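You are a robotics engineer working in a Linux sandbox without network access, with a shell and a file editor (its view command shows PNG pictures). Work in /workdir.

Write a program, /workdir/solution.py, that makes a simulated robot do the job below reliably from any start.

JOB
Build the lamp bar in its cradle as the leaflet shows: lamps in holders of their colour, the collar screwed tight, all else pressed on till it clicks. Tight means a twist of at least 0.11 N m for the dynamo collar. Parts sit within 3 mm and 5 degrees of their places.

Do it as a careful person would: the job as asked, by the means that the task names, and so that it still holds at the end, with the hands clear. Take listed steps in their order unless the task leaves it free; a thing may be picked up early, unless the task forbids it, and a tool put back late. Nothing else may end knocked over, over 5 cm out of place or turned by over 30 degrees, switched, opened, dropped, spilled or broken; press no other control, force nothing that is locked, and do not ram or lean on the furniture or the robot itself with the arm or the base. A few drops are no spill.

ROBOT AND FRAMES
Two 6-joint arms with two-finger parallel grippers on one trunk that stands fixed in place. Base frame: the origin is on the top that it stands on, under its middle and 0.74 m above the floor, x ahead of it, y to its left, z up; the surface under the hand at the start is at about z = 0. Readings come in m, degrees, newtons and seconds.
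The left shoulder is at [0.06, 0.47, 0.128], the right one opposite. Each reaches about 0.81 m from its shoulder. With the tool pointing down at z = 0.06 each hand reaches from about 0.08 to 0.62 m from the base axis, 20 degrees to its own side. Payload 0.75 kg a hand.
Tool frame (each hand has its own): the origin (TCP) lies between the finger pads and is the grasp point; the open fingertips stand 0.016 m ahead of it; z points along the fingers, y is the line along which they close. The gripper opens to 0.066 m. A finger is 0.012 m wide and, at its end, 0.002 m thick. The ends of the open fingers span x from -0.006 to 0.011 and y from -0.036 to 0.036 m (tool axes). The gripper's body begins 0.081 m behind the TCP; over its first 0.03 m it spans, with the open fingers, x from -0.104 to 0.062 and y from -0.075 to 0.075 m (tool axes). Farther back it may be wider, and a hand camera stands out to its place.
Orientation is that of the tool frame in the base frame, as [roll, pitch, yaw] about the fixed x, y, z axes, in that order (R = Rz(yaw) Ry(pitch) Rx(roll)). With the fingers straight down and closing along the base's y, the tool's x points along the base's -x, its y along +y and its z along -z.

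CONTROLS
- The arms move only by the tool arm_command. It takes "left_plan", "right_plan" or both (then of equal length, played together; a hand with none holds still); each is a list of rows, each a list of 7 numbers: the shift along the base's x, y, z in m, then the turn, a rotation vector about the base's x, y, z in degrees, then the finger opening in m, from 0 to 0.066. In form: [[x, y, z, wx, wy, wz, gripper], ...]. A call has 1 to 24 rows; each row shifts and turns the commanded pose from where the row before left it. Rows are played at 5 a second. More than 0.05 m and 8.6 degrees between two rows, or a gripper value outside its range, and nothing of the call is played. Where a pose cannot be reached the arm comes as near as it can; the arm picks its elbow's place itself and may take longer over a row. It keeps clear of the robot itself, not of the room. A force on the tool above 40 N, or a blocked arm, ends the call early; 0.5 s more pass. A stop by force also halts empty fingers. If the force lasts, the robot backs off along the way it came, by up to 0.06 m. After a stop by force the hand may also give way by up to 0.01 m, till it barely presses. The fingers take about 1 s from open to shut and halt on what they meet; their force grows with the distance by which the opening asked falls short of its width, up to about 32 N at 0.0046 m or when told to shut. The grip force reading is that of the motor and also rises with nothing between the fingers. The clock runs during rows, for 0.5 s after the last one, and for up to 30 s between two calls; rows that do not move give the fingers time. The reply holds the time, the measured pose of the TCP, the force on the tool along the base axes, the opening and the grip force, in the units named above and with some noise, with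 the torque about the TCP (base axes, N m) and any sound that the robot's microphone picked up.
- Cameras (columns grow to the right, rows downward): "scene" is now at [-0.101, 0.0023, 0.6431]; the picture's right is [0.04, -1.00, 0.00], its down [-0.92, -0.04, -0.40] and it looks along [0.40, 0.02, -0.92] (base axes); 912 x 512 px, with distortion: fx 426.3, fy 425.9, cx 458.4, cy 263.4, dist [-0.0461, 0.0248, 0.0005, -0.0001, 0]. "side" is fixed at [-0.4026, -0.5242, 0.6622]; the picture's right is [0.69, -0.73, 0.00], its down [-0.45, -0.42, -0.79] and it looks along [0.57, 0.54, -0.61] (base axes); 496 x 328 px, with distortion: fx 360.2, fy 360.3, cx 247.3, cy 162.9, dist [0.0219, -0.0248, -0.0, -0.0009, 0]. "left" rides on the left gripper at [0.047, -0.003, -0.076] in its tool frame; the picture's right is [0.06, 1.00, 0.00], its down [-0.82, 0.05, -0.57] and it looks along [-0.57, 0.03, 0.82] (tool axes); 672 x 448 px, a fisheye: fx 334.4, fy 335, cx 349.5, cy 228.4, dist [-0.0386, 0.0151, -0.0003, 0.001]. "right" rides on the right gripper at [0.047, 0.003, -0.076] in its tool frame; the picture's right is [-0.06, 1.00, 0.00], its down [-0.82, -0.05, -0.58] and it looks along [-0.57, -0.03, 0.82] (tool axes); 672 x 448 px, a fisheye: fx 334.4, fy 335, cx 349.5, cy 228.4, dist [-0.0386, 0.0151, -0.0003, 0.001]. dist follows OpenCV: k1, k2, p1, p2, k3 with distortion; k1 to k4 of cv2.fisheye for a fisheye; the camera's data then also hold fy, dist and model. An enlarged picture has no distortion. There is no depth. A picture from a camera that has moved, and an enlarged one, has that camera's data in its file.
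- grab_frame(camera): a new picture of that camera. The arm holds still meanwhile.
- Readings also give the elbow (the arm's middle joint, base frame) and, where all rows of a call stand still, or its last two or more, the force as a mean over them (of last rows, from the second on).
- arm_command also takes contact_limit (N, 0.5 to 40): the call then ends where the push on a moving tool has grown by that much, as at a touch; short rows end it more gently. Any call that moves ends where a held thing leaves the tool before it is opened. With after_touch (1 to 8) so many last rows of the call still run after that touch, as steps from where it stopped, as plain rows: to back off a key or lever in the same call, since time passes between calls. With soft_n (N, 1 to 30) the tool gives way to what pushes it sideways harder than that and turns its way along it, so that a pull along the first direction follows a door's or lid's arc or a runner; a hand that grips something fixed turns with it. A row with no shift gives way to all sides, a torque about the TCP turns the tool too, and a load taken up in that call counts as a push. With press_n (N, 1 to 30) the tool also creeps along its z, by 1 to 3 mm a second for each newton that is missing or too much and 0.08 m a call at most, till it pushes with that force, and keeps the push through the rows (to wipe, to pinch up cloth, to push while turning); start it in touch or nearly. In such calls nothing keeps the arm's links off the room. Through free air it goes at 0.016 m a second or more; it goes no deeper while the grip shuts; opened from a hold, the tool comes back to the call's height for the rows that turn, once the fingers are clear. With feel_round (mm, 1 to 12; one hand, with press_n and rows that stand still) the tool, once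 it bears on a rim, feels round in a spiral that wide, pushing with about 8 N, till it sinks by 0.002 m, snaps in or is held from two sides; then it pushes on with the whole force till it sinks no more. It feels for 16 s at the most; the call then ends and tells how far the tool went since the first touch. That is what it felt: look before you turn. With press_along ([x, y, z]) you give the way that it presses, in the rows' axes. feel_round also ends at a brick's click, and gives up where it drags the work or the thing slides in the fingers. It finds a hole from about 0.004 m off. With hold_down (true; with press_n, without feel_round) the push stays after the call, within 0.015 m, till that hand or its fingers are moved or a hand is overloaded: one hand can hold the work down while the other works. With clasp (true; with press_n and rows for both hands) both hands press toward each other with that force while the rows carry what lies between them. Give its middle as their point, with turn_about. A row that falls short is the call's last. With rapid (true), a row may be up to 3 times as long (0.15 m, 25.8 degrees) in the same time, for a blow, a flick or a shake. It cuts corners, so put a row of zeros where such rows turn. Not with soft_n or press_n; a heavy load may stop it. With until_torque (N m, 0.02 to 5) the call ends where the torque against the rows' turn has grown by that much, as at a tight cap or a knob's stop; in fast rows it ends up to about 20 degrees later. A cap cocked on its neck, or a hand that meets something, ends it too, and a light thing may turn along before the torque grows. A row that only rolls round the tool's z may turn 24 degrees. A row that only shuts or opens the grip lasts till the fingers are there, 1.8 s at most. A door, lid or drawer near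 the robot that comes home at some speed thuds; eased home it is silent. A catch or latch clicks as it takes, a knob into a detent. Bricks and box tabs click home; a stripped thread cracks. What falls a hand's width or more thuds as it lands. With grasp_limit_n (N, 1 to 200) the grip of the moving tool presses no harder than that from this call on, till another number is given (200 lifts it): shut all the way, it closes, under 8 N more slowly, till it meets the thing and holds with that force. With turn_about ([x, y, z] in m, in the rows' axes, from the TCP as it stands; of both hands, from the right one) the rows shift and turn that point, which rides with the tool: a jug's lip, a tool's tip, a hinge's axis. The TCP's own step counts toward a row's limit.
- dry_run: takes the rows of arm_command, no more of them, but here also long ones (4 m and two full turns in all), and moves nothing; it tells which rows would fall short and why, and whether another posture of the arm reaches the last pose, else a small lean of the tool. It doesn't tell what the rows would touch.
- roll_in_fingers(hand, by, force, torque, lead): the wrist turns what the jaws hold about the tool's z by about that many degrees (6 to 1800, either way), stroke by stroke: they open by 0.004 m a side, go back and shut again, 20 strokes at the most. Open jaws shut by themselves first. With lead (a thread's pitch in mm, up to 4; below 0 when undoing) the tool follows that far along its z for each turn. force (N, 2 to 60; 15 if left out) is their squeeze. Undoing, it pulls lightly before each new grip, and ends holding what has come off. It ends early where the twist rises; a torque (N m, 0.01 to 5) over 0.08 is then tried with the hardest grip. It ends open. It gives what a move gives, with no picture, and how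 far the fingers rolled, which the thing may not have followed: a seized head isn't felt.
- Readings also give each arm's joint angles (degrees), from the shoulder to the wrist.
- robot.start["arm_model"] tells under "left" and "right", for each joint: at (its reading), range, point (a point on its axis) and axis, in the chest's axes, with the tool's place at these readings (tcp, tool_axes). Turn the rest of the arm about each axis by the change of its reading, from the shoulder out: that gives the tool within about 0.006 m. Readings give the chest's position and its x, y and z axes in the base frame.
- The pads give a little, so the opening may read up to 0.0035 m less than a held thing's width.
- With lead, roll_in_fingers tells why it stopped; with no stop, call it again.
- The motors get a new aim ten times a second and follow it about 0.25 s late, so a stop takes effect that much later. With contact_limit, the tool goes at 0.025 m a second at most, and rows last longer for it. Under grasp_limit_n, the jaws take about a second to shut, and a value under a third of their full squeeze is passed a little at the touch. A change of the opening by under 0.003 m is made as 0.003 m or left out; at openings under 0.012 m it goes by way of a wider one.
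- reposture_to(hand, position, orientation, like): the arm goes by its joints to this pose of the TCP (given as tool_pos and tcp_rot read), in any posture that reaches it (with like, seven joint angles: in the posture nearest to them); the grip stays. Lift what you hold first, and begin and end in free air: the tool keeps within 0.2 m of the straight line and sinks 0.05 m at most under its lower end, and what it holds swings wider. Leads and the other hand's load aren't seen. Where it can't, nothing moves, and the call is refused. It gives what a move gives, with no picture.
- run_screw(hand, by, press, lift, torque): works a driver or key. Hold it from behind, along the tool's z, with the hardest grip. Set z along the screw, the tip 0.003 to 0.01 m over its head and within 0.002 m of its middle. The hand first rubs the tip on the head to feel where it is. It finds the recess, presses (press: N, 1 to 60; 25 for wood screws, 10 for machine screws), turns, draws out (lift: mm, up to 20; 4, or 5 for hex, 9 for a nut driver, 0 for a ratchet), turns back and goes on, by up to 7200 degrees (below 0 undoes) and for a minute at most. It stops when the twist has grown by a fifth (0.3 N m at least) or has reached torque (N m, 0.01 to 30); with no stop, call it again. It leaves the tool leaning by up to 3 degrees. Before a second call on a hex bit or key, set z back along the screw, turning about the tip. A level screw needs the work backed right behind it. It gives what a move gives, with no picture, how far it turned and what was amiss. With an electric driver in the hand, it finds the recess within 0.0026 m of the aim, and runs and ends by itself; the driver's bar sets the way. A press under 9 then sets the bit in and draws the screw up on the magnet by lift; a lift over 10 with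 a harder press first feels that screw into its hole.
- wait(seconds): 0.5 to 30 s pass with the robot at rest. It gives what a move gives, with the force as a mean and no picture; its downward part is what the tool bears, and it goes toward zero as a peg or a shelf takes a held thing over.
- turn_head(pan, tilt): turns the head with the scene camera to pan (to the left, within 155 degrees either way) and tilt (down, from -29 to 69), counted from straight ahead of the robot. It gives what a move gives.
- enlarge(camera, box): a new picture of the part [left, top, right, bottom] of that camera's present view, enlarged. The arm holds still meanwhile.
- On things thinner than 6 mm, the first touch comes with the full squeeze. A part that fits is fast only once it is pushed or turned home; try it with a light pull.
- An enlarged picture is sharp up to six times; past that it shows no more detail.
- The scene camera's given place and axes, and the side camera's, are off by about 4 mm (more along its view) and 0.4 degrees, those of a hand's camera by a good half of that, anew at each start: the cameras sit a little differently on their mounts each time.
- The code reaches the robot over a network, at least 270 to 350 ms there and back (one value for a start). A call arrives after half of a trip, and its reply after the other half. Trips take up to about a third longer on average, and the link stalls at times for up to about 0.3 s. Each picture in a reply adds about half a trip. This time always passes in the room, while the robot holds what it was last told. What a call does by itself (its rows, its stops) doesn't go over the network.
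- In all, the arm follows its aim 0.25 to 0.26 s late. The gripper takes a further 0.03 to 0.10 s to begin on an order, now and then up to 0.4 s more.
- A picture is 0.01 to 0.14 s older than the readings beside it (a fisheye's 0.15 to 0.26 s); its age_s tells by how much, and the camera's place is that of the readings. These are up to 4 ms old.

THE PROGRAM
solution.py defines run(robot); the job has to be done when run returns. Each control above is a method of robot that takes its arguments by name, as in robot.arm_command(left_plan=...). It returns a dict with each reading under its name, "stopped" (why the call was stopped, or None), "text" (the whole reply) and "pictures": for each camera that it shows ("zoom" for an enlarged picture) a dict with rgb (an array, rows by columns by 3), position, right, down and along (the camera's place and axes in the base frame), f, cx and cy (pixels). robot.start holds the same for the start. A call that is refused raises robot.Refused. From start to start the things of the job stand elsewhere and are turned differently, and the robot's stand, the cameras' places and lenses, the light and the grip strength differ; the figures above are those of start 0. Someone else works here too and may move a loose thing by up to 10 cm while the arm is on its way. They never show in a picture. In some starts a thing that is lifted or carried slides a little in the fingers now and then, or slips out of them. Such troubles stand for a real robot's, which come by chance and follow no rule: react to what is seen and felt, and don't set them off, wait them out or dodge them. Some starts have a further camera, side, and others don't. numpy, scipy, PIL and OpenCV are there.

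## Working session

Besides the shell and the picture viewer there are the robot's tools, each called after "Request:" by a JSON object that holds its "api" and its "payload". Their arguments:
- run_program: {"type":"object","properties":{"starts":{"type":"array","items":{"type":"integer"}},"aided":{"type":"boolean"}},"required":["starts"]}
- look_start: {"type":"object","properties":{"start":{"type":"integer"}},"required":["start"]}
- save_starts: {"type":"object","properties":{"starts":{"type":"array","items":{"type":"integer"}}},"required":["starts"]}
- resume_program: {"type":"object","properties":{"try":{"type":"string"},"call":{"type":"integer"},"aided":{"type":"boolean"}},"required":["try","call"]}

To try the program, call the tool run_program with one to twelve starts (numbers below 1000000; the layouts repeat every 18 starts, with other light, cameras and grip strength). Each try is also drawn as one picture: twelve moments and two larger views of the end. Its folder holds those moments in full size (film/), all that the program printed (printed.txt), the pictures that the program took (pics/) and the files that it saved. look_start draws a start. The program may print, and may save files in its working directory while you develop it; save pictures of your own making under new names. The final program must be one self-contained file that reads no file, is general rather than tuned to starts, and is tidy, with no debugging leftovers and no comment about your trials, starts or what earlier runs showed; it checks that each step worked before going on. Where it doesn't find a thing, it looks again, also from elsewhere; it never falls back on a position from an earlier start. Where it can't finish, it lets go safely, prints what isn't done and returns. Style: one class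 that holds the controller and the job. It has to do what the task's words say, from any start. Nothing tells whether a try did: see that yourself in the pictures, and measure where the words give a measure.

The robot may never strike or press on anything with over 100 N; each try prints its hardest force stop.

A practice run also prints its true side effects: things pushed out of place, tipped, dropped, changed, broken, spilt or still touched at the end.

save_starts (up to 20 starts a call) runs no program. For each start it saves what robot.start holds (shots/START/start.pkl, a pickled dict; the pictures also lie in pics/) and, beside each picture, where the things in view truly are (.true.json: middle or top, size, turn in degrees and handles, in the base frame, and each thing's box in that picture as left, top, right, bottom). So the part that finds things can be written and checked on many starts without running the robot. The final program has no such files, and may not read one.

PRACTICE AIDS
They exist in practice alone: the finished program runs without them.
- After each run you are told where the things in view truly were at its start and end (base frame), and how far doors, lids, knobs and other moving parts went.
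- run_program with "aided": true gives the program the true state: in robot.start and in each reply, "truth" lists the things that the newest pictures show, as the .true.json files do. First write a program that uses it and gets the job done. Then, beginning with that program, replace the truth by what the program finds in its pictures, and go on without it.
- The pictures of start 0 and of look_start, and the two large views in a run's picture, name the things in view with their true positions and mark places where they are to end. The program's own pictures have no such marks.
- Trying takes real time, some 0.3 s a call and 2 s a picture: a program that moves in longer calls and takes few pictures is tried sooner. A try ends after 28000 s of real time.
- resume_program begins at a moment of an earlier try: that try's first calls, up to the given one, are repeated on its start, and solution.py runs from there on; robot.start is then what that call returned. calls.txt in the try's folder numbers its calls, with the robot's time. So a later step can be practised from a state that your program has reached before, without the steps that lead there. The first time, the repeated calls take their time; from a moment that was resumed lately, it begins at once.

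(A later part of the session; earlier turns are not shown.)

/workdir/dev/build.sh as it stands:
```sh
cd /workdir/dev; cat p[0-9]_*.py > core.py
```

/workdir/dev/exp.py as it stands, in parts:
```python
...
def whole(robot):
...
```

```bash
cd /workdir/dev; cat p6_plan.py; cat t8.py; cat exp.py | head -120
```

```text
    # ------------------------------------------------------------ planning

    @staticmethod
    def pinch_width(kind, grasp):
        across = abs(grasp[1, 1]) > 0.7 or kind != "blinker"
        return (PINCH[kind][2] if across else 14) * MM

    def grasps(self, kind, pose, things, to_fit):
        """Ways to pinch a part where it rests, as (cost, the tool's pose in the part's frame)."""
        low, high, _ = np.array(PINCH[kind]) * MM
        up = pose[2, :3]
        if abs(up[2]) < 0.7:
            headings, leans = bearing(up) + np.array([0, -15, 15]) * DEG, [40, 45, 52, 60, 75, 90, 105, 120, 135]
        else:
            headings, leans = np.arange(12) * 30 * DEG, np.array([0, 25, 45]) if up[2] > 0 else [180, 155, 135]
        if kind == "blinker":
            headings = np.unique(np.round(headings / (90 * DEG)) % 4) * 90 * DEG
        heights, depths = np.meshgrid(np.arange(low + MM, high + 4 * MM, MM), np.arange(0, 0.021, MM))
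        axis = np.outer(np.arange(low + MM / 2, high, MM), EZ)
        found = []
        for heading, lean in product(headings, leans):
            if to_fit and lean > (0 if kind == "collar" else 60):
                continue
            grasps = (frame(np.outer(heights, EZ)) @ leaning((0, 0, 0), heading, lean * DEG, 0)
                      @ frame(np.outer(depths - FINGERTIP, EZ)))
            x, _, z = np.moveaxis(carry(inverse(grasps), axis), -1, 0)
            touches = ramp(np.minimum(FINGERTIP - z, 5 * MM + 0.32 * (FINGERTIP - z) - abs(x)), 0, 2.5 * MM)
            width = self.pinch_width(kind, grasps[0])
            tips = carry(grasps, np.array(list(product((-5 * MM, 6 * MM), (-width / 2, width / 2), [FINGERTIP]))))
            room = self.gaps(carry(pose, tips), things).min(1)
            fine = (room > 1.0 * MM) & (tips[..., 2].min(1) > (low + 1.5 * MM if to_fit or kind == "lens" else -1))
            cost = (4 / (touches.sum(1) + 0.1) + 0.3 * (1 - ramp(room, 0, 2.5 * MM)) + 20 * abs(depths.ravel() - 0.007)
                    + 0.2 * to_fit * (1 - ramp(tips[..., 2].min(1) - low, 0, 4 * MM)))
            best = np.argmin(np.where(fine, cost, np.inf))
            if fine[best] and touches[best].sum() > 2:
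                skew = abs((pose @ grasps[best])[2, 1])
                found += [(cost[best] + 2 * skew, grasps[best] @ turned(EZ, roll)) for roll in (0, np.pi)]
        return found

    def reach(self, hand, tools, openings, things, press=False):
        """For tool poses that are come at from above: the cost (inf if not possible) and posture of each."""
        postures = self.postures(hand, tools)
        hover = self.postures(hand, above(tools, HOVER))
        room = np.minimum(joint_room(postures), joint_room(hover))
        postures = np.nan_to_num(postures)
        cost = (2 * (1 - ramp(room, 2 * DEG, 15 * DEG)) + 0.6 * (1 - ramp(abs(postures[..., 4]), 5 * DEG, 25 * DEG))
                + 0.15 * norm(postures[..., [3, 5]]) + 1.5 * (1 - ramp(postures[..., 2], 25 * DEG, 70 * DEG)))
        if press:
            cost += 60 * norm(joint_loads(hand, postures, np.zeros(3), -EZ) / STIFFNESS)
        cost[(room < 3 * DEG) | (abs(np.nan_to_num(hover) - postures).max(-1) > 40 * DEG)] = np.inf
        postures, cost = postures[np.arange(len(cost)), cost.argmin(1)], cost.min(1)
        fine = np.isfinite(cost)
        if fine.any():
            spare = np.min([self.clearance(hand, postures[fine], opening, things) for opening in openings], 0)
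            raised = self.clearance(hand, self.postures_near(hand, above(tools[fine], 4 * MM), postures[fine]),
                                    max(openings), things)
            cost[fine] += np.where(spare > 0.3 * MM, 2 * (1 - ramp(raised, 0, 4.5 * MM)), np.inf)
        return cost, postures

    def postures_near(self, hand, tools, like):
        options = self.postures(hand, tools)
        return options[np.arange(len(like)), np.nan_to_num(norm(options - like[:, None]), nan=99).argmin(1)]

    def picks(self, kind, pose, things, to_fit, hands=SIDE):
        """Ways to pick a part up, the best first."""
        grasps, found = self.grasps(kind, pose, things, to_fit), []
        for hand, extra in product(hands, (0.016, 0.008) if grasps else ()):
            poses = np.array([grasp for _, grasp in grasps])
            width = max(self.pinch_width(kind, grasp) for grasp in poses)
            costs, postures = self.reach(hand, pose @ poses, (width, width + extra), things)
            found += [SimpleNamespace(cost=cost + own + 0.5 * (extra < 0.01), hand=hand, grasp=grasp, posture=posture,
                                      opening=width + extra, rest=None)
                      for cost, posture, (own, grasp) in zip(costs, postures, grasps) if np.isfinite(cost)]
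        for pick in found:
            pick.cost += self.restlessness * self.chance.random()
        return sorted(found, key=lambda pick: pick.cost)

    def best_fit(self, kind, hand, grasp, seat, things):
        """The best way to bring a part so held to its seat: (cost, the part's pose there, posture)."""
        turns = np.array(FITTING_TURNS.get(kind, range(0, 360, 15))) * DEG
        poses, width = seat @ turned(EZ, turns), self.pinch_width(kind, grasp)
        costs, postures = self.reach(hand, poses @ grasp, (width + 0.008,), things, press=True)
        return costs.min(), poses[costs.argmin()], postures[costs.argmin()]

    def plan_direct(self, kind, pose, seat, things):
        """The best pick from which a part can go straight to its seat, or None."""
        best = None
        for pick in self.picks(kind, pose, things, to_fit=True):
            if best and pick.cost > best.cost:
                break
            pick.cost += self.best_fit(kind, pick.hand, pick.grasp, seat, things)[0]
            if np.isfinite(pick.cost) and (best is None or pick.cost < best.cost):
                best = pick
        return best

    def free_spots(self, hand, things):
        """A few places on the table, with room around them, where a hand works well."""
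        grid = floor_grid(0.02).reshape(-1, 3)
        inside = carry(inverse(self.furniture["bar"]), grid)
        grid = grid[(abs(inside[:, 1]) < 0.36) & (inside[:, 0] > -0.2) & (inside[:, 0] < 0.17)]
        room = np.min([thing.gap(carry(inverse(pose), grid + 5 * MM * EZ)) for thing, pose in things], 0)
        cost = (abs(norm(grid[:, :2] - SHOULDER[hand][:2]) - 0.38) + 0.5 * norm(grid - self.furniture["bar"][:3, 3])
                - 4 * np.minimum(room, 0.065))
        spots = []
        for spot in grid[room > 0.03][np.argsort(cost[room > 0.03])]:
            if len(spots) < 4 and all(norm(spot - other) > 0.07 for other in spots):
                spots.append(spot)
        return spots

    @staticmethod
    def rests(kind, grasp, spot, tilt, hand):
        """Poses in which a part so held may be put down at a spot; a lying one has its top toward a shoulder."""
        thing, level = PARTS[kind], 90 * DEG - bearing(grasp[:3, 1])
        headings = bearing(SHOULDER[hand] - spot) + np.array([0, -25, 25] if tilt else range(0, 360, 45)) * DEG
        poses = [turned(EZ, heading) @ turned(EY, tilt) @ turned(EZ, level + roll) @ frame(-thing.middle)
                 for heading in headings for roll in (0, np.pi)]
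        return [shifted(pose, spot - carry(pose, thing.hull)[:, 2].min() * EZ) for pose in poses]

    def yet_to_come(self, kind):
        """The parts, as (shape, pose), that are not fitted now but will be by the time of a kind's step."""
        earlier = takewhile(lambda step: all(other != kind for other, _, _ in step), STEPS)
        return [(PARTS[other], self.seat(y, z)) for step in earlier for other, y, z in step if self.still_needed(other)]

    def plan_move(self, kind, pose, seat, things):
        """The best pick, with the pose to put the part down in, that makes it easier to fit; or None."""
        picks = self.picks(kind, pose, things, to_fit=False)
        stands, things = kind in ("collar", "propeller"), things + self.yet_to_come(kind)
        for tilt in [0, 90 * DEG] if stands else [90 * DEG]:
            options = []
            for hand in SIDE:
                spots = self.free_spots(hand, things)
                for pick in [pick for pick in picks if pick.hand == hand][:10]:
                    options += self.put_downs(kind, pick, spots, tilt, things)
            options.sort(key=lambda option: option.cost)
            if options and stands and tilt:
                return options[0]
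            tried = []
            for option in options:
                if len(tried) < 8 and not any(np.allclose(option.rest[:3, 2:], pose, atol=5e-3) for pose in tried):
                    tried.append(option.rest[:3, 2:])
                    if self.plan_direct(kind, option.rest, seat, things):
                        return option
        return None

    def put_downs(self, kind, pick, spots, tilt, things):
        """The pick, once for each pose in which it can put its part down at one of the spots."""
        width = self.pinch_width(kind, pick.grasp)
        ranked = [(0.1 * rank + 0.1 * (hand != pick.hand), rest) for rank, spot in enumerate(spots) for hand in SIDE
                  if 0.25 < norm(spot - SHOULDER[hand]) < 0.6 for rest in self.rests(kind, pick.grasp, spot, tilt, hand)]
        if not ranked:
            return []
        tools = shifted(np.array([rest for _, rest in ranked]), MM * EZ) @ pick.grasp
        costs, postures = self.reach(pick.hand, tools, (width + 0.01,), things)
        return [SimpleNamespace(**{**vars(pick), "cost": pick.cost + cost + own, "rest": rest, "rest_posture": posture})
                for (own, rest), cost, posture in zip(ranked, costs, postures) if np.isfinite(cost)]

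    def choose(self, kind, seat):
        """The part to handle next for a seat and how: straight to the seat if any can, else to a better place."""
        parts = self.loose_parts(kind)
        for planner in self.plan_direct, self.plan_move:
            plans = []
            for part in sorted(parts, key=lambda part: part.failures + norm(part.pose[:3, 3] - seat[:3, 3])):
                pick = planner(kind, part.pose, seat, self.surroundings(without=part))
                if pick:
                    plans.append((pick.cost + part.failures, part, pick))
                if len(plans) == (3 if planner == self.plan_direct else 1):
                    break
            if plans:
                return min(plans, key=lambda plan: plan[0])[1:]
        raise Trouble(f"no way to take a {kind}")

    def seat(self, y, z):
        return self.furniture["bar"] @ frame((0, y * MM, z * MM))

from fake import *
import sys
np.set_printoptions(precision=1,suppress=True,linewidth=170)
def builder(n):
    b=LampBarBuilder(Fake(n)); b.furniture,b.leaflet,L=pickle.load(open(f'lay{n}.pkl','rb'))
    b.loose=[Part(p.kind,p.pose@turned(EZ,-60*DEG*(p.kind=='propeller')),p.merit) for p in L if p.merit>1.05]; return b
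for n in map(int,sys.argv[1:]):
    b=builder(n); t=time.time(); out=[]
    def handle(part,pick,seat):
        out.append('%s%s%s%.1f'%(part.kind[:3],pick.hand[0].upper(),'m' if pick.rest is not None else '',pick.cost)); b.loose.remove(part)
        if pick.rest is not None: b.loose.append(Part(part.kind,pick.rest)); return False
        b.fitted.append(Part(part.kind,seat)); return True
    b.handle=handle; b.clear_the_way(); out.append('|')
    for k,y,z in sum(STEPS,[]):
        try:
            for i in range(3):
                if handle(*b.choose(k,b.seat(y,z)),b.seat(y,z)): break
        except Trouble as e: out.append('FAIL '+k); print([p.pose[:3,2:].T*1000 for p in b.loose_parts(k)])
    print(n,'%ds'%(time.time()-t),' '.join(out),flush=True)
import sys,time,pickle,os
from core import *
np.set_printoptions(precision=2, suppress=True, linewidth=170)
KEYS='errors fixes scene_error table_hue furniture leaflet loose fitted held aim opening mount'.split()
def dump(b,f):
    pickle.dump({k:getattr(b,k) for k in KEYS},open(f,'wb'))
def restore(b,f):
    for k,v in pickle.load(open(f,'rb')).items(): setattr(b,k,v)
def begin(robot,f=None):
    b=LampBarBuilder(robot)
    for h in SIDE: b.follow(h,[b.PARKED])
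    b.call('turn_head',pan=0,tilt=63)
    if f:
        aim=b.aim; restore(b,f); b.aim=aim; b.look('scene')
    return b
def say(b,h,tag=''):
    r=b.reply; T=b.tool(h)
    print(tag,'t',r['clock'],'p',T[:3,3]*1000,'F',r[h+'_force'],'w',r[h+'_gripper_width'],r['stopped'],flush=True)
def extra(r): return ' | '.join(l for l in r['text'].split('\n') if not l.startswith(('left_','right_','chest','head','clock')))
class Counter:
    """Counts the calls, so that a checkpoint knows its call number."""
    def __init__(s,robot,n=0): s.r=robot; s.n=n; s.start=robot.start; s.Refused=robot.Refused; s.log=open('log.pkl','wb'); s.note=lambda:None
    def __getattr__(s,k):
        f=getattr(s.r,k)
        def g(**a):
            s.n+=1; r=f(**a)
            pickle.dump((s.n,k,a,{x:y for x,y in r.items() if x not in('pictures','text')},extra(r),s.note()),s.log); s.log.flush()
            return r
        return g
def slim(v):
    if hasattr(v,'maps'): v.maps=None
def checkpoint(b,name,**more):
    d={k:v for k,v in b.__dict__.items() if k not in('robot','prepare')}
    d['wide']={k:SimpleNamespace(**{a:x for a,x in vars(v).items() if a not in('maps','soft','smooth')}) for k,v in d['wide'].items()}
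    pickle.dump((b.robot.n,d,more),open(name+'.ck','wb')); print('CHECKPOINT',name,b.robot.n,flush=True)
def watch(b): b.robot.note=lambda:({h:b.aim[h].copy() for h in SIDE},{h:np.array(b.strain[h]) for h in SIDE},b.held and b.held.kind)
def resume(robot,f):
    n,d,more=pickle.load(open('/workdir/runs/'+f+'.ck','rb'))
    b=LampBarBuilder.__new__(LampBarBuilder); b.__dict__.update(d); b.robot=Counter(robot,n); b.__dict__.setdefault('strain',dict.fromkeys(SIDE,0)); watch(b)
    for p in b.loose: p.__dict__.setdefault('failures',0)
    return b,SimpleNamespace(**more)
def near(b,kind,xy): return min((p for p in b.loose if p.kind==kind),key=lambda p:norm(p.pose[:2,3]*1000-xy))
def draw(v,thing,pose,im=None,col=(255,0,255),r=12):
    im=v.rgb.copy() if im is None else im
    P,_,_=outline(thing,(inverse(pose)@v.pose)[:3,3])
    for u in pixels(v,carry(pose,P)): cv2.circle(im,tuple(int(a*16) for a in np.clip(u,-9,2000)),r,col,-1,cv2.LINE_AA,4)
    return im
SHOTS=[]
def shot(im,f='m.png',n=3,w=520):
    SHOTS.append(cv2.resize(im,(w,w*2//3),interpolation=cv2.INTER_AREA)); H,W=SHOTS[0].shape[:2]
    o=np.zeros((H*((len(SHOTS)+n-1)//n),W*n,3),np.uint8)
    for k,i in enumerate(SHOTS): o[k//n*H:k//n*H+H,k%n*W:k%n*W+W]=i
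    cv2.imwrite(f,o[...,::-1])
def six(a,b):
    d=difference(a,b); return np.append(d[:3]*1000,d[3:]/DEG)
def keep(v,name,**more):
    pickle.dump((SimpleNamespace(**{k:x for k,x in v.__dict__.items() if k not in('maps','smooth')}),more),open(name+'.view','wb'))
def stash(self,tag,v,*a):
    d={k:x for k,x in v.__dict__.items() if k not in('maps','smooth','soft','rgb','free')}; os.makedirs('v',exist_ok=True)
    pickle.dump((d,cv2.imencode('.png',v.rgb)[1],cv2.imencode('.png',np.uint8(v.free))[1],self.table_hue[v.camera],dict(self.furniture,n=self.robot.n),[x for x in a if not hasattr(x,'solids')]),open(f'v/{len(TILES):03d}_{tag}.pkl','wb'))
def unstash(f):
    d,rgb,free,hue,fur,a=pickle.load(open(f,'rb')); v=SimpleNamespace(**d); v.rgb=cv2.imdecode(rgb,-1); v.free=np.float32(cv2.imdecode(free,-1))
    v.smooth=cv2.GaussianBlur(v.rgb.astype(np.float32),(0,0),0.8); v.maps=colour_maps(v,hue,v.grain); v.soft=cv2.GaussianBlur(v.smooth,(0,0),0.3*v.grain)
    if v.grain>5: v.smooth=cv2.GaussianBlur(v.smooth,(0,0),0.6*v.blur)
    b=LampBarBuilder.__new__(LampBarBuilder); b.n=fur.pop('n',0); b.furniture=fur; return b,v,a
def trace(self,tag,*a):
    if a and hasattr(a[0],'rgb'): stash(self,tag,*a)
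    if tag=='seat':
        v,th,pose,seat=a[:4]; im=draw(v,th,pose,r=8); u=pixels(v,seat[:3,3]); im=cv2.getRectSubPix(im,(260,260),tuple(map(float,np.clip(u,130,np.array(v.rgb.shape[1::-1])-130))))
        tile(im,f'{len(TILES)} {tag}'); print(f'  #{len(TILES)-1}',tag,*[np.round(x,2) for x in a[4:]],flush=True)
    elif a and hasattr(a[0],'rgb'):
        v,k,pose,prior=a[:4]; th=PARTS[k]; im=draw(v,th,pose,r=int(10+v.grain)); u=pixels(v,(pose@[*th.middle,1])[:3])
        r=int(v.grain*1000*min(1.5*norm(th.hull-th.middle).max(),0.06))+5; im=cv2.getRectSubPix(im,(2*r,2*r),tuple(map(float,np.clip(u,0,v.rgb.shape[1::-1]))))
        tile(im,f'{len(TILES)} {tag}')
        if tag!='hold2': print(f'  #{len(TILES)-1}',tag,v.camera,k,six(prior@frame(th.middle),pose@frame(th.middle)).round(1),*[np.round(x,2) for x in a[4:]],flush=True)
    else: print(' ',round(self.reply['clock']),tag,*[np.round(x,3 if np.ndim(x)==0 else 1) if isinstance(x,(float,np.ndarray,list)) else x for x in a],flush=True)
TILES=[]
def tile(im,txt='',n=6,w=260):
    im=cv2.resize(im,(w,w),interpolation=cv2.INTER_AREA); cv2.putText(im,txt,(2,14),0,0.5,(255,255,0)); TILES.append(im)
    k0=(len(TILES)-1)//36*36; T=TILES[k0:]; o=np.zeros((w*((len(T)+n-1)//n),w*n,3),np.uint8)
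    for k,i in enumerate(T): o[k//n*w:k//n*w+w,k%n*w:k%n*w+w]=i
    cv2.imwrite(f't{k0//36}.png',o[...,::-1])
LampBarBuilder.trace=trace
def push(b,place,Fs):
    for F in Fs:
        z=(b.tool(b.held.hand)@b.held.in_hand)[2,3]-place[2,3]
        if b.bear(shifted(place,max(z-3*MM,0)*EZ),F): return True
def peek(b,cam,p,w=0.1):
    v=b.look(cam,p,w); H,W=v.rgb.shape[:2]; tile(v.rgb[:,(W-H)//2:(W+H)//2],cam); return v

class Dev(LampBarBuilder):
    def install(self,kind,seat):
        checkpoint(self,'s%02d'%len(self.fitted)); return super().install(kind,seat)
    def sight(self,hand,part):
        v=self.look(hand); os.makedirs('v',exist_ok=True); stash(self,'wide',v,[(p.kind,p.pose) for p in self.loose+self.fitted])
        return super().sight(hand,part)
def whole(robot):
    import io,contextlib
    f=open('trace.txt','w',buffering=1)
    try:
        with contextlib.redirect_stdout(f):
            if robot.start['clock']>0:
                b,m=resume(robot,open('/workdir/dev/from.txt').read().strip()); b.__class__=Dev; b.prepare=lambda:None
                done=len(b.fitted); todo=[p for s in STEPS for p in s][done:]
                while todo and b.install(todo[0][0],b.seat(*todo[0][1:])): todo.pop(0)
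                b.recover(); print('Not fitted' if todo else 'The lamp bar is built.',len(todo))
            else:
                b=Dev(Counter(robot)); watch(b); b.build()
    finally:
        f.close(); L=open('trace.txt').read().split('\n')
        print('\n'.join(l for l in L if l and not l.startswith((' ','CHECK')))[-900:]); print('tries',sum(' try ' in l for l in L),'picks',sum(' == ' in l for l in L))
```

```bash
cd /workdir/dev; cat p7_job.py
```

```text
    # ------------------------------------------------------------ handling a part

    def held_pose(self):
        return self.tool(self.held.hand) @ self.held.in_hand

    def forget_aim(self, hand):
        self.aim[hand], self.strain[hand] = self.joints(hand) - joint_give(self.joints(hand))[0], 0

    def relax(self, hand):
        """Puts the motors' aim where the arm stands, so that it presses on nothing."""
        joints = self.joints(hand)
        self.drive(hand, [joints - joint_give(joints)[0]])
        self.strain[hand] = 0

    def rise(self, hand, height=HOVER):
        self.line(hand, above(self.tool(hand), height))

    def lower(self, hand, goal, heights, point=np.zeros(3), tolerance=1.0 * MM):
        """Comes down toward a pose, pausing at heights above it till a point of the tool is over its place.

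        Tells whether the way was free.
        """
        for height in heights:
            for attempt in range(5):
                stage, push = above(goal, height + 1.5 * MM * (attempt == 0)), self.reply[hand + "_force"][2]
                stopped = self.line(hand, stage, pace=0.4)
                miss = self.miss(hand, stage, point)
                self.trace("lower", height / MM, miss / MM, self.reply[hand + "_force"])
                if stopped or (miss[2] < -2 * MM and self.reply[hand + "_force"][2] > max(push, 2) + 3):
                    return False
                if norm(miss[:2]) < tolerance * (1 + 0.2 * attempt) and miss[2] > -4 * MM:
                    break
        return True

    def sight(self, hand, part):
        """Where the hand's camera sees a part that is expected below it."""
        thing = PARTS[part.kind]
        view = self.look(hand, (part.pose @ [*thing.middle, 1])[:3], 3 * norm(thing.hull - thing.middle).max() + 0.01)
        pose, merit = self.refit(view, part.kind, part.pose, 3 * MM, 1500)
        if merit < 1.5:
            other = self.match(view, (pose @ [*thing.middle, 1])[:3], part.kind)[1]
            other, other_merit = self.refit(view, part.kind, other, 2 * MM, 600)
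            if other_merit > merit + 0.05:
                pose, merit = other, other_merit
        self.trace("sight", view, part.kind, pose, part.pose, merit)
        if merit < 1.0:
            self.loose.remove(part)
            raise Trouble(f"the {part.kind} is not where it was")
        return pose

    def take(self, part, pick):
        """Picks a part up; or, if it lies otherwise than the pick supposes, only notes how it lies."""
        hand, kind = pick.hand, part.kind
        for other in SIDE.keys() - {hand}:
            self.park(other)
        self.opening[hand] = pick.opening
        self.travel(hand, self.posture(hand, above(part.pose @ pick.grasp, HOVER), pick.posture))
        before, part.pose = part.pose, self.sight(hand, part)
        change = difference(before, part.pose)
        if norm(change[:3]) > 8 * MM or norm(np.cross(change[3:], before[:3, 2])) > 8 * DEG:
            return False
        goal = (part.pose if kind in ("blinker", "propeller") else aligned(before, part.pose)) @ pick.grasp
        if not self.lower(hand, goal, [0.012], tolerance=1.5 * MM):
            raise Trouble(f"something is in the way of the {kind}")
        self.line(hand, goal, pace=0.25)
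        self.trace("down", self.miss(hand, goal) / MM, self.reply[hand + "_force"])
        self.relax(hand)
        width, tool = self.grip(hand, 0), self.tool(hand)
        self.trace("shut", width / MM, self.miss(hand, goal) / MM)
        if abs(width + 1.2 * MM - self.pinch_width(kind, pick.grasp)) > 2.5 * MM:
            self.grip(hand, pick.opening)
            raise Trouble(f"the {kind} is not between the fingers as it should be")
        slip = frame((inverse(goal) @ tool)[:3, 3] * [1, 0, 1])
        self.loose.remove(part)
        self.held = SimpleNamespace(hand=hand, kind=kind, in_hand=inverse(goal @ slip) @ part.pose, width=width)
        self.rise(hand)
        self.check_grip()
        return True

    def check_grip(self):
        if self.reply[self.held.hand + "_gripper_width"] < self.held.width / 2:
            raise Trouble(f"the {self.held.kind} slipped out of the fingers")

    def measure_hold(self):
        """Measures anew how the held part sits in the fingers."""
        self.check_grip()
        held, thing = self.held, PARTS[self.held.kind]
        tool, pose = self.tool(held.hand), self.held_pose()
        middle, width = (pose @ [*thing.middle, 1])[:3], max(0.07, 2.5 * norm(thing.hull - thing.middle).max())
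        views = [self.look(camera, middle, width) for camera in (held.hand, "scene")]
        sight, closing = unit(middle - views[0].pose[:3, 3]), tool[:3, 1]
        spin = [4 * DEG * pose[:3, 2]] * (held.kind == "propeller")
        found, merit = locate(views[:1], held.kind, pose, doubts([1.5 * MM * np.cross(sight, closing), 0.4 * MM * closing], spin))
        slid, slid_merit = locate(views[:1], held.kind, pose, doubts(tool[:3, :3].T * [[5 * MM], [0.4 * MM], [5 * MM]],
                                                                     [10 * DEG * closing] + spin), 2500)
        self.trace("hold", views[0], held.kind, found, pose, merit, slid_merit, difference(pose, slid) / ([MM] * 3 + [DEG] * 3))
        self.trace("hold2", views[1], held.kind, found, pose)
        held.in_hand = inverse(tool) @ (slid if slid_merit > merit + 0.2 else found)

    def show_pins(self):
        """Turns the held part's pins toward the head's camera and measures how they are turned about its axis."""
        held, eye = self.held, self.wide["scene"].pose[:3, 3]
        spot = self.seat(0, 200)[:3, 3] + [0.02, -0.12 * SIDE[held.hand], 0]
        poses = (frame(spot) @ turned(EZ, bearing(spot - eye)) @ turned(EY, np.arccos(unit(spot - eye)[2]))
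                 @ np.array([frame(turn=35 * DEG * way) @ turned(EZ, roll * DEG)
                             for way in circle(8) for roll in range(0, 360, 30)]))
        postures = self.postures(held.hand, poses @ inverse(held.in_hand)).reshape(-1, 6)
        postures = postures[joint_room(postures) > 5 * DEG]
        postures = postures[self.clearance(held.hand, postures, 0.03, self.surroundings()) > 0.02]
        self.travel(held.hand, postures[np.argmin(norm(postures - self.joints(held.hand)))])
        pose = self.held_pose()
        view = self.look("scene", pose[:3, 3], 0.06)
        roll, match = pin_roll(view, pose)
        held.in_hand = held.in_hand @ turned(EZ, roll)
        self.trace("pins", view, held.kind, pose @ turned(EZ, roll), pose, roll / DEG, match)

    def let_go(self):
        """Opens the fingers a little and lifts the hand off the part."""
        hand = self.held.hand
        self.relax(hand)
        self.grip(hand, self.held.width + 0.009)
        self.held = None
        self.rise(hand)

    def put_down(self, rest, posture):
        """Lays the held part down in a resting pose."""
        held = self.held
        self.travel(held.hand, self.posture(held.hand, above(rest @ inverse(held.in_hand), HOVER), posture))
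        self.measure_hold()
        goal = rest @ inverse(held.in_hand)
        self.lower(held.hand, goal, [0.01], tolerance=3 * MM)
        self.bear(rest, 2)
        self.check_grip()
        self.loose.append(Part(held.kind, shifted(rest, (self.held_pose() - rest)[:3, 3] * [1, 1, 0])))
        self.let_go()

    # ------------------------------------------------------------ fitting a part

    def locate_seat(self, hand, seat):
        """How far off the hand's camera sees a seat, going by the board and all that stands on it nearby."""
        view, bar = self.look(hand), self.furniture["bar"]
        hide(view.free, view, PARTS[self.held.kind], self.held_pose(), 3 * view.grain)
        near = [placed(solid, (inverse(bar) @ part.pose)[:3, 3]) for part in self.fitted
                for solid in PARTS[part.kind].solids if norm(part.pose[:2, 3] - seat[:2, 3]) < 0.1]
        thing = shape(BOARD, *FITTINGS, *near)
        steps, _, share = fit_edges(lambda steps: [(view, inverse(view.pose) @ moved(seat, steps) @ inverse(seat) @ bar, thing)],
                                    [1.2 * MM] * 3 + [0.5 * DEG] * 3, (8, 6, 4, 3, 2, 2))
        self.trace("seat", view, thing, moved(seat, steps) @ inverse(seat) @ bar, seat, steps / ([MM] * 3 + [DEG] * 3), share)
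        return steps[:3] * (share > 0.25)

    def bring(self, seat):
        """Holds the part over its seat; gives the pose that it is to have there, as this hand sees it."""
        held = self.held
        for _ in range(3):
            cost, place, posture = self.best_fit(held.kind, held.hand, inverse(held.in_hand), seat, self.surroundings())
            self.trace("bring", cost, posture / DEG)
            if not np.isfinite(cost):
                break
            hover = above(place @ inverse(held.in_hand), (ENTRY[held.kind] + 14) * MM)
            self.travel(held.hand, self.posture(held.hand, hover, posture))
            before = held.in_hand
            self.measure_hold()
            change = difference(before, held.in_hand)
            if norm(change[:3]) < 4 * MM and norm(change[3:]) < 6 * DEG:
                return shifted(place, self.locate_seat(held.hand, seat))
        raise Trouble(f"the {held.kind} cannot be fitted as it is held")

    def bear(self, goal, force):
        """Aims the held part at a pose and pushes it straight down with a force."""
        hand, in_hand = self.held.hand, self.held.in_hand
        strain = joint_loads(hand, self.joints(hand), in_hand[:3, 3], -force * EZ) / STIFFNESS
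        self.line(hand, goal @ inverse(in_hand), pace=0.15, strain=strain)
        self.trace("bear", force, self.held_pose()[2, 3] / MM, difference(goal, self.held_pose()) / ([MM] * 3 + [DEG] * 3),
                   self.reply[hand + "_force"], self.reply[hand + "_gripper_width"] / MM, self.heard)
        self.check_grip()

    def height_over(self, place):
        return self.held_pose()[2, 3] - place[2, 3]

    def push(self, place, forces):
        """Pushes the held part toward its place with each force till it sinks no more, or till it clicks."""
        for force in forces:
            for _ in range(12):
                if "snap" in self.heard:
                    return
                height = self.height_over(place)
                self.bear(shifted(place, max(height - 4 * MM, -2 * MM) * EZ), force)
                if self.height_over(place) > height - 2 * MM:
                    break

    def enter(self, place):
        """Lowers the held part with a light push; tells whether it has found its way into its seat."""
        held = self.held
        heights = [55, 44, 30, 16] if held.kind == "collar" else [ENTRY[held.kind] + 3]
        self.lower(held.hand, place @ inverse(held.in_hand), np.array(heights) * MM, held.in_hand[:3, 3])
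        self.push(place, [2, 4] if held.kind == "collar" else [2, 5, 9])
        return "snap" in self.heard or self.height_over(place) < CATCH[held.kind] * MM

    def press_home(self, place):
        """Pushes ever harder, and at last rocks the part a little; tells whether it clicked."""
        self.push(place, [14, 19, 25, 30])
        closing = self.tool(self.held.hand)[:3, 1]
        for axis, sign in product([EZ, closing, np.cross(EZ, closing)], (1, -1)):
            self.push(moved(place, np.append(np.zeros(3), sign * 3 * DEG * axis)), [25])
        return "snap" in self.heard

    def screw_tight(self, place):
        """Rolls the collar down its thread till, taken afresh, it holds the torque."""
        hand, rolled = self.held.hand, 0
        collar, self.held = Part("collar", place), None
        for _ in range(9):
            self.relax(hand)
            reply = self.call("roll_in_fingers", hand=hand, by=1440, force=15, torque=COLLAR_TORQUE, lead=COLLAR_PITCH)
            rolled += reply["fingers rolled"]
            self.trace("rolled", reply["fingers rolled"], rolled, reply["stopped"], self.tool(hand)[:3, 3] / MM, self.heard)
            self.forget_aim(hand)
            self.opening[hand] = FULLY_OPEN
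            self.line(hand, moved(self.tool(hand), np.append(place[:3, 3] + 0.07 * EZ - self.tool(hand)[:3, 3], np.zeros(3))))
            if "twist" in str(reply["stopped"]) and reply["fingers rolled"] < 30:
                self.rise(hand)
                return True
            self.follow(hand, [np.append(self.joints(hand)[:5], -SIDE[hand] * 150 * DEG)])
            self.opening[hand] = 0.052
            goal = leaning(place[:3, 3] + 0.046 * EZ, bearing(self.tool(hand)[:3, 0]), 0, 0)
            self.lower(hand, goal, [0.012, 0], tolerance=1.5 * MM)
        return False

    def fit(self, seat):
        """Sets the held part into its seat, trying places around it if it does not go in."""
        held = self.held
        if held.kind == "dynamo":
            self.show_pins()
        place = self.bring(seat)
        sight = unit((place[:3, 3] - self.camera_now(held.hand).pose[:3, 3]) * [1, 1, 0])
        self.heard = ""
        for along, across in SEARCH:
            trial = shifted(place, (along * sight + across * np.cross(EZ, sight)) * MM)
            self.trace("try", along, across, sight)
            if self.enter(trial):
                if held.kind == "collar":
                    if self.screw_tight(shifted(place, (self.held_pose() - place)[:3, 3] * [0.5, 0.5, 0])):
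                        return
                    raise Trouble("the collar does not get tight")
                if self.press_home(trial):
                    self.trace("seated", difference(place, self.held_pose()) / ([MM] * 3 + [DEG] * 3), sight)
                    return self.let_go()
            self.relax(held.hand)
            self.line(held.hand, above(place @ inverse(held.in_hand), (ENTRY[held.kind] + 14) * MM))
            self.measure_hold()
        raise Trouble(f"the {held.kind} does not go into its seat")

    # ------------------------------------------------------------ the job

    def set_aside(self):
        """Gets rid of the held part, putting it down as gently as its hold allows."""
        held, things = self.held, self.surroundings()
        pick = SimpleNamespace(cost=0, hand=held.hand, grasp=inverse(held.in_hand))
        spots = self.free_spots(held.hand, things)
        for tilt in (0, 90 * DEG) if held.kind in ("collar", "propeller") else (90 * DEG, 0):
            options = self.put_downs(held.kind, pick, spots, tilt, things)
            if options:
                best = min(options, key=lambda option: option.cost)
                return self.put_down(best.rest, best.rest_posture)
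        tool = leaning(spots[0], bearing(SHOULDER[held.hand] - spots[0]), 0, 0)
        points = np.vstack([carry(held.in_hand, PARTS[held.kind].hull), FINGERTIP * EZ])
        tool = shifted(tool, (MM - carry(tool, points)[:, 2].min()) * EZ)
        self.travel(held.hand, self.posture(held.hand, above(tool, HOVER)))
        self.lower(held.hand, tool, [0], tolerance=5 * MM)
        self.let_go()

    def recover(self):
        """Gets back to empty hands and parked arms."""
        for hand in SIDE:
            if self.tool(hand)[2, 3] < 0.13:
                with suppress(Trouble):
                    self.relax(hand)
                    self.rise(hand)
        for _ in range(3):
            if self.held and self.reply[self.held.hand + "_gripper_width"] < self.held.width / 2:
                self.held = None
            if self.held:
                with suppress(Trouble):
                    self.set_aside()
        for hand in SIDE:
            try:
                self.park(hand)
            except Trouble:
                with suppress(Trouble):
                    self.rise(hand, 0.12)
                self.follow(hand, [self.PARKED])

    def handle(self, part, pick, seat):
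        """Carries out a plan; tells whether it ended with the part fitted."""
        self.trace("==", part.kind, part.pose[:3, 3] / MM, pick.hand, pick.cost, "lean", round(np.arccos(-pick.grasp[2, 2]) / DEG),
                   "cam", ["side", "top"][int(pick.grasp[2, 0] > 0)], pick.rest is not None and pick.rest[:3, 3] / MM)
        part.failures += 1
        if not self.take(part, pick):
            part.failures -= 0.7
            return False
        if pick.rest is not None:
            self.put_down(pick.rest, pick.rest_posture)
            return False
        self.fit(seat)
        self.fitted.append(Part(part.kind, seat))
        return True

    def install(self, kind, seat):
        """Fits a part of a kind in a seat, beginning anew when something goes wrong; tells whether it got done."""
        self.restlessness = 0
        for _ in range(14):
            try:
                if not self.loose_parts(kind):
                    self.search(kind)
                if not self.loose_parts(kind):
                    return False
                if self.handle(*self.choose(kind, seat), seat):
                    return True
            except Trouble as trouble:
                print(f"{kind}: {trouble}")
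                self.restlessness += 0.3
                self.recover()
                self.survey()
        return False

    def clear_the_way(self):
        """Moves parts away from the bar that could not be taken any more once the earlier ones stand on it."""
        seats = {kind: self.seat(y, z) for step in STEPS for kind, y, z in step}
        for part in sorted(self.loose, key=lambda part: norm(part.pose[:3, 3] - seats["dynamo"][:3, 3])):
            later = self.fixtures() + [(LEAFLET, self.leaflet)] + self.yet_to_come(part.kind)
            if part not in self.loose or abs(carry(inverse(self.furniture["bar"]), part.pose[None, :3, 3])[0, 0]) > 0.12:
                continue
            picks = self.picks(part.kind, part.pose, later, to_fit=False)
            if len(picks) < 6 or picks[0].cost > 2.5:
                try:
                    pick = self.plan_move(part.kind, part.pose, seats[part.kind], self.surroundings(without=part))
                    if pick:
                        self.handle(part, pick, None)
                except Trouble as trouble:
                    print(f"{part.kind}: {trouble}")
                    self.recover()
                    self.survey()

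    def prepare(self):
        for hand in SIDE:
            self.follow(hand, [self.PARKED])
        self.call("turn_head", pan=0, tilt=63)
        self.map_workplace()
        self.survey()
        for hand in SIDE:
            self.calibrate_arm(hand)
        self.clear_the_way()

    def build(self):
        todo = [place for step in STEPS for place in step]
        try:
            self.prepare()
            while todo and self.install(todo[0][0], self.seat(*todo[0][1:])):
                todo.pop(0)
        except Trouble as trouble:
            print(trouble)
        if "bar" in self.furniture:
            self.recover()
        print("Not fitted: " + ", ".join(kind for kind, _, _ in todo) if todo else "The lamp bar is built.")

    def trace(self, *args):
        pass


def run(robot):
    LampBarBuilder(robot).build()
```

View /workdir/start0/pics/000_scene.png

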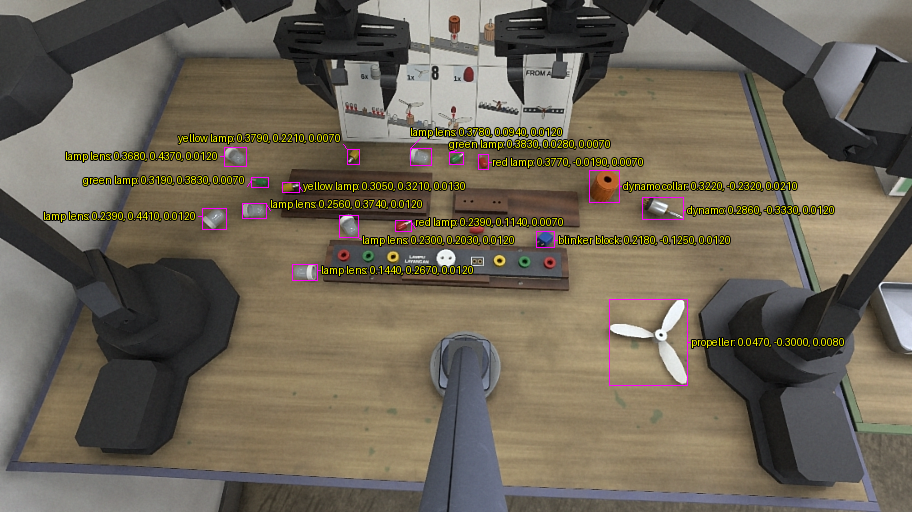

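```bash
cd /workdir/dev; sh build.sh; cat > ../solution.py <<'E'
import sys
sys.path.insert(0, '/workdir/dev')
from exp import *


def run(robot):
    whole(robot)
E
python -c "import exp"; cat logs.py
```

```text
from core import *
import pickle,glob
np.set_printoptions(precision=2, suppress=True, linewidth=170)
def load(f):
    L=[]; h=open(f,'rb')
    while True:
        try: L.append(pickle.load(h))
        except Exception: return L
def jac(hand,q):
    T=tool_pose(hand,q); return np.array([difference(T,tool_pose(hand,q+1e-5*e))/1e-5 for e in np.eye(6)])
def q_(r,h): return np.delete(r[h+'_joint angles'],2)*DEG
def fineq(r,h):
    T=frame(r[h+'_tool_pos'],Rotation.from_euler('xyz',r[h+'_tcp_rot'],degrees=True).as_rotvec()); return q_(r,h)
def tau(r,h): return jac(h,q_(r,h))@np.append(r.get(h+'_mean force',r[h+'_force']),r[h+'_wrist_torque'])
```

Request:
{"api": "run_program", "payload": {"starts": [0,1,4,5], "aided": true}}

```text
start 0: the program ran to its end; ended at 1054 s after 439 calls; force stops 0; side effects: none; picture: runs/031_start0/film.png
truly, at the start (base frame, m): dynamo middle [0.286, -0.333, 0.012], turned -116.0 degrees; dynamo collar middle [0.322, -0.232, 0.021], turned 105.0 degrees; blinker block middle [0.218, -0.125, 0.012], turned 50.0 degrees; red lamp middle [0.377, -0.019, 0.007], turned -158.0 degrees; green lamp middle [0.383, 0.028, 0.007], turned -51.0 degrees; yellow lamp middle [0.305, 0.321, 0.013], turned 18.0 degrees; yellow lamp middle [0.379, 0.221, 0.007], turned 155.0 degrees; green lamp middle [0.319, 0.383, 0.007], turned -101.0 degrees; red lamp middle [0.239, 0.114, 0.007], turned -145.0 degrees; lamp lens middle [0.378, 0.094, 0.012], turned -107.0 degrees; lamp lens middle [0.144, 0.267, 0.012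], turned 90.0 degrees; lamp lens middle [0.239, 0.441, 0.012], turned -38.0 degrees; lamp lens middle [0.256, 0.374, 0.012], turned -89.0 degrees; lamp lens middle [0.368, 0.437, 0.012], turned -124.0 degrees; lamp lens middle [0.23, 0.203, 0.012], turned 125.0 degrees; propeller middle [0.047, -0.3, 0.008], turned -71.0 degrees
truly, at the end (base frame, m): dynamo middle [0.17, 0.036, 0.06], turned -91.0 degrees; dynamo collar middle [0.17, 0.036, 0.045], turned 135.0 degrees; blinker block middle [0.17, -0.014, 0.031], turned -90.0 degrees; red lamp middle [0.17, 0.201, 0.035], turned -110.0 degrees; green lamp middle [0.17, 0.161, 0.034], turned -72.0 degrees; yellow lamp middle [0.17, -0.049, 0.041], turned -3.0 degrees; yellow lamp middle [0.17, 0.121, 0.034], turned 7.0 degrees; green lamp middle [0.319, 0.383, 0.007], turned -101.0 degrees; red lamp middle [0.239, 0.114, 0.007], turned -145.0 degrees; lamp lens middle [0.378, 0.094, 0.012], turned -107.0 degrees; lamp lens middle [0.144, 0.267, 0.012], turned 90.0 degrees; lamp lens middle [0.239, 0.441, 0.012], turned -38.0 degrees; lamp lens middle [0.256, 0.374, 0.012], turned -89.0 degrees; lamp lens middle [0.368, 0.437, 0.012], turned -124.0 degrees; lamp lens middle [0.23, 0.203, 0.012], turned 125.0 degrees; propeller middle [0.047, -0.3, 0.008], turned -71.0 degrees
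cap: no clear way for the arm
blinker: the blinker cannot be fitted as it is held
green lamp: the green lamp cannot be fitted as it is held
yellow lamp: no clear way for the arm
yellow lamp: the yellow lamp slipped out of the fingers
Not fitted: yellow lamp, green lamp, red lamp, lens, lens, lens, lens, lens, lens, propeller, cap
tries 13 picks 15

start 1: the program ran to its end; ended at 1896 s after 1038 calls; force stops 6, the hardest at 51 N; side effects: none; picture: runs/031_start1/film.png
truly, at the start (base frame, m): dynamo middle [0.306, -0.232, 0.012], turned -177.0 degrees; dynamo collar middle [0.503, -0.215, 0.021], turned -159.0 degrees; blinker block middle [0.365, -0.398, 0.007], turned -11.0 degrees; red lamp middle [0.349, 0.367, 0.007], turned 80.0 degrees; green lamp middle [0.336, 0.118, 0.007], turned -111.0 degrees; yellow lamp middle [0.31, 0.305, 0.007], turned -173.0 degrees; yellow lamp middle [0.463, 0.016, 0.007], turned 68.0 degrees; green lamp middle [0.498, 0.165, 0.007], turned 53.0 degrees; red lamp middle [0.255, 0.278, 0.007], turned 153.0 degrees; lamp lens middle [0.341, 0.178, 0.013], turned -171.0 degrees; lamp lens middle [0.46, 0.434, 0.012], turned 120.0 degrees; lamp lens middle [0.432, 0.134, 0.018], turned -65.0 degrees; lamp lens middle [0.471, -0.128, 0.012], turned 30.0 degrees; lamp lens middle [0.225, 0.408, 0.012], turned -82.0 degrees; lamp lens middle [0.479, -0.04, 0.012], turned -107.0 degrees; propeller middle [0.291, -0.37, 0.008], turned 151.0 degrees
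truly, at the end (base frame, m): dynamo middle [0.27, 0.036, 0.06], turned -89.0 degrees; dynamo collar middle [0.27, 0.036, 0.045], turned -121.0 degrees; blinker block middle [0.27, -0.014, 0.031], turned 90.0 degrees; red lamp middle [0.269, 0.201, 0.034], turned 129.0 degrees; green lamp middle [0.27, -0.089, 0.034], turned 179.0 degrees; yellow lamp middle [0.269, 0.121, 0.034], turned -5.0 degrees; yellow lamp middle [0.27, -0.049, 0.034], turned 105.0 degrees; green lamp middle [0.269, 0.161, 0.035], turned 32.0 degrees; red lamp middle [0.27, -0.129, 0.034], turned 161.0 degrees; lamp lens middle [0.269, 0.161, 0.039], turned -150.0 degrees; lamp lens middle [0.269, 0.121, 0.039], turned -15.0 degrees; lamp lens middle [0.27, -0.129, 0.039], turned -120.0 degrees; lamp lens middle [0.27, -0.089, 0.039], turned -89.0 degrees; lamp lens middle [0.269, 0.201, 0.039], turned 135.0 degrees; lamp lens middle [0.27, -0.049, 0.039], turned -165.0 degrees; propeller middle [0.275, 0.021, 0.076], turned 27.0 degrees
green lamp: the green lamp cannot be fitted as it is held
yellow lamp: the yellow lamp does not go into its seat
yellow lamp: the yellow lamp does not go into its seat
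yellow lamp: the yellow lamp is not where it was
yellow lamp: the yellow lamp cannot be fitted as it is held
lens: the lens does not go into its seat
The lamp bar is built.
tries 40 picks 34

start 4: the program ran to its end; ended at 1169 s after 576 calls; force stops 3, the hardest at 43 N; side effects: none; picture: runs/031_start4/film.png
truly, at the start (base frame, m): dynamo middle [0.228, -0.049, 0.012], turned -159.0 degrees; dynamo collar middle [0.341, -0.136, 0.021], turned -62.0 degrees; blinker block middle [0.222, -0.381, 0.007], turned 121.0 degrees; red lamp middle [0.358, -0.068, 0.007], turned 15.0 degrees; green lamp middle [0.4, 0.321, 0.007], turned -59.0 degrees; yellow lamp middle [0.235, 0.138, 0.007], turned -47.0 degrees; yellow lamp middle [0.369, 0.184, 0.007], turned -131.0 degrees; green lamp middle [0.138, 0.282, 0.007], turned -79.0 degrees; red lamp middle [0.383, 0.114, 0.007], turned -5.0 degrees; lamp lens middle [0.348, 0.244, 0.018], turned 12.0 degrees; lamp lens middle [0.074, 0.161, 0.012], turned 118.0 degrees; lamp lens middle [0.431, 0.377, 0.012], turned 150.0 degrees; lamp lens middle [0.307, 0.057, 0.015], turned -137.0 degrees; lamp lens middle [0.224, 0.189, 0.012], turned 75.0 degrees; lamp lens middle [0.353, -0.228, 0.012], turned -174.0 degrees; propeller middle [0.226, -0.344, 0.008], turned -82.0 degrees
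truly, at the end (base frame, m): dynamo middle [0.17, 0.036, 0.06], turned 89.0 degrees; dynamo collar middle [0.17, 0.036, 0.045], turned -47.0 degrees; blinker block middle [0.17, -0.014, 0.031], turned -90.0 degrees; red lamp middle [0.171, 0.201, 0.035], turned -106.0 degrees; green lamp middle [0.171, 0.161, 0.034], turned -71.0 degrees; yellow lamp middle [0.17, -0.049, 0.034], turned -90.0 degrees; yellow lamp middle [0.17, 0.121, 0.034], turned 161.0 degrees; green lamp middle [0.169, -0.089, 0.034], turned 45.0 degrees; red lamp middle [0.09, 0.078, 0.007], turned 3.0 degrees; lamp lens middle [0.348, 0.244, 0.018], turned 12.0 degrees; lamp lens middle [0.074, 0.161, 0.012], turned 118.0 degrees; lamp lens middle [0.431, 0.377, 0.012], turned 150.0 degrees; lamp lens middle [0.307, 0.057, 0.015], turned -137.0 degrees; lamp lens middle [0.224, 0.189, 0.012], turned 75.0 degrees; lamp lens middle [0.353, -0.228, 0.012], turned -174.0 degrees; propeller middle [0.226, -0.344, 0.008], turned -82.0 degrees
red lamp: no clear way for the arm
green lamp: the green lamp does not go into its seat
red lamp: no clear way for the arm
red lamp: no clear way for the arm
Not fitted: red lamp, lens, lens, lens, lens, lens, lens, propeller, cap
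tries 17 picks 19

start 5: the program ran to its end; ended at 159 s after 74 calls; force stops 0; side effects: none; picture: runs/031_start5/film.png
truly, at the start (base frame, m): dynamo middle [0.37, 0.06, 0.012], turned 73.0 degrees; dynamo collar middle [0.438, -0.164, 0.024], turned 157.0 degrees; blinker block middle [0.335, -0.113, 0.009], turned 89.0 degrees; red lamp middle [0.348, 0.355, 0.007], turned 29.0 degrees; green lamp middle [0.326, 0.112, 0.007], turned 121.0 degrees; yellow lamp middle [0.482, 0.103, 0.007], turned -54.0 degrees; yellow lamp middle [0.4, 0.119, 0.013], turned -32.0 degrees; green lamp middle [0.563, 0.303, 0.007], turned 20.0 degrees; red lamp middle [0.292, 0.359, 0.007], turned 9.0 degrees; lamp lens middle [0.191, -0.032, 0.012], turned -138.0 degrees; lamp lens middle [0.208, 0.156, 0.012], turned 98.0 degrees; lamp lens middle [0.473, 0.363, 0.012], turned -18.0 degrees; lamp lens middle [0.468, 0.033, 0.012], turned -115.0 degrees; lamp lens middle [0.476, 0.167, 0.012], turned -96.0 degrees; lamp lens middle [0.324, 0.196, 0.012], turned 87.0 degrees; propeller middle [0.25, -0.358, 0.008], turned -100.0 degrees
truly, at the end (base frame, m): dynamo middle [0.37, 0.06, 0.012], turned 73.0 degrees; dynamo collar middle [0.438, -0.164, 0.024], turned 157.0 degrees; blinker block middle [0.335, -0.113, 0.009], turned 89.0 degrees; red lamp middle [0.348, 0.355, 0.007], turned 29.0 degrees; green lamp middle [0.326, 0.112, 0.007], turned 121.0 degrees; yellow lamp middle [0.482, 0.103, 0.007], turned -54.0 degrees; yellow lamp middle [0.4, 0.119, 0.013], turned -32.0 degrees; green lamp middle [0.563, 0.303, 0.007], turned 20.0 degrees; red lamp middle [0.292, 0.359, 0.007], turned 9.0 degrees; lamp lens middle [0.191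, -0.032, 0.012], turned -138.0 degrees; lamp lens middle [0.208, 0.156, 0.012], turned 98.0 degrees; lamp lens middle [0.473, 0.363, 0.012], turned -18.0 degrees; lamp lens middle [0.468, 0.033, 0.012], turned -115.0 degrees; lamp lens middle [0.476, 0.167, 0.012], turned -96.0 degrees; lamp lens middle [0.324, 0.196, 0.012], turned 87.0 degrees; propeller middle [0.25, -0.358, 0.008], turned -100.0 degrees
dynamo: no way to take a dynamo
dynamo: no way to take a dynamo
dynamo: no way to take a dynamo
dynamo: no way to take a dynamo
dynamo: no way to take a dynamo
dynamo: no way to take a dynamo
dynamo: no way to take a dynamo
dynamo: no way to take a dynamo
dynamo: no way to take a dynamo
dynamo: no way to take a dynamo
dynamo: no way to take a dynamo
dynamo: no way to take a dynamo
dynamo: no way to take a dynamo
dynamo: no way to take a dynamo
Not fitted: dynamo, collar, blinker, red lamp, green lamp, yellow lamp, yellow lamp, green lamp, red lamp, lens, lens, lens, lens, lens, lens, propeller, cap
tries 0 picks 0
```

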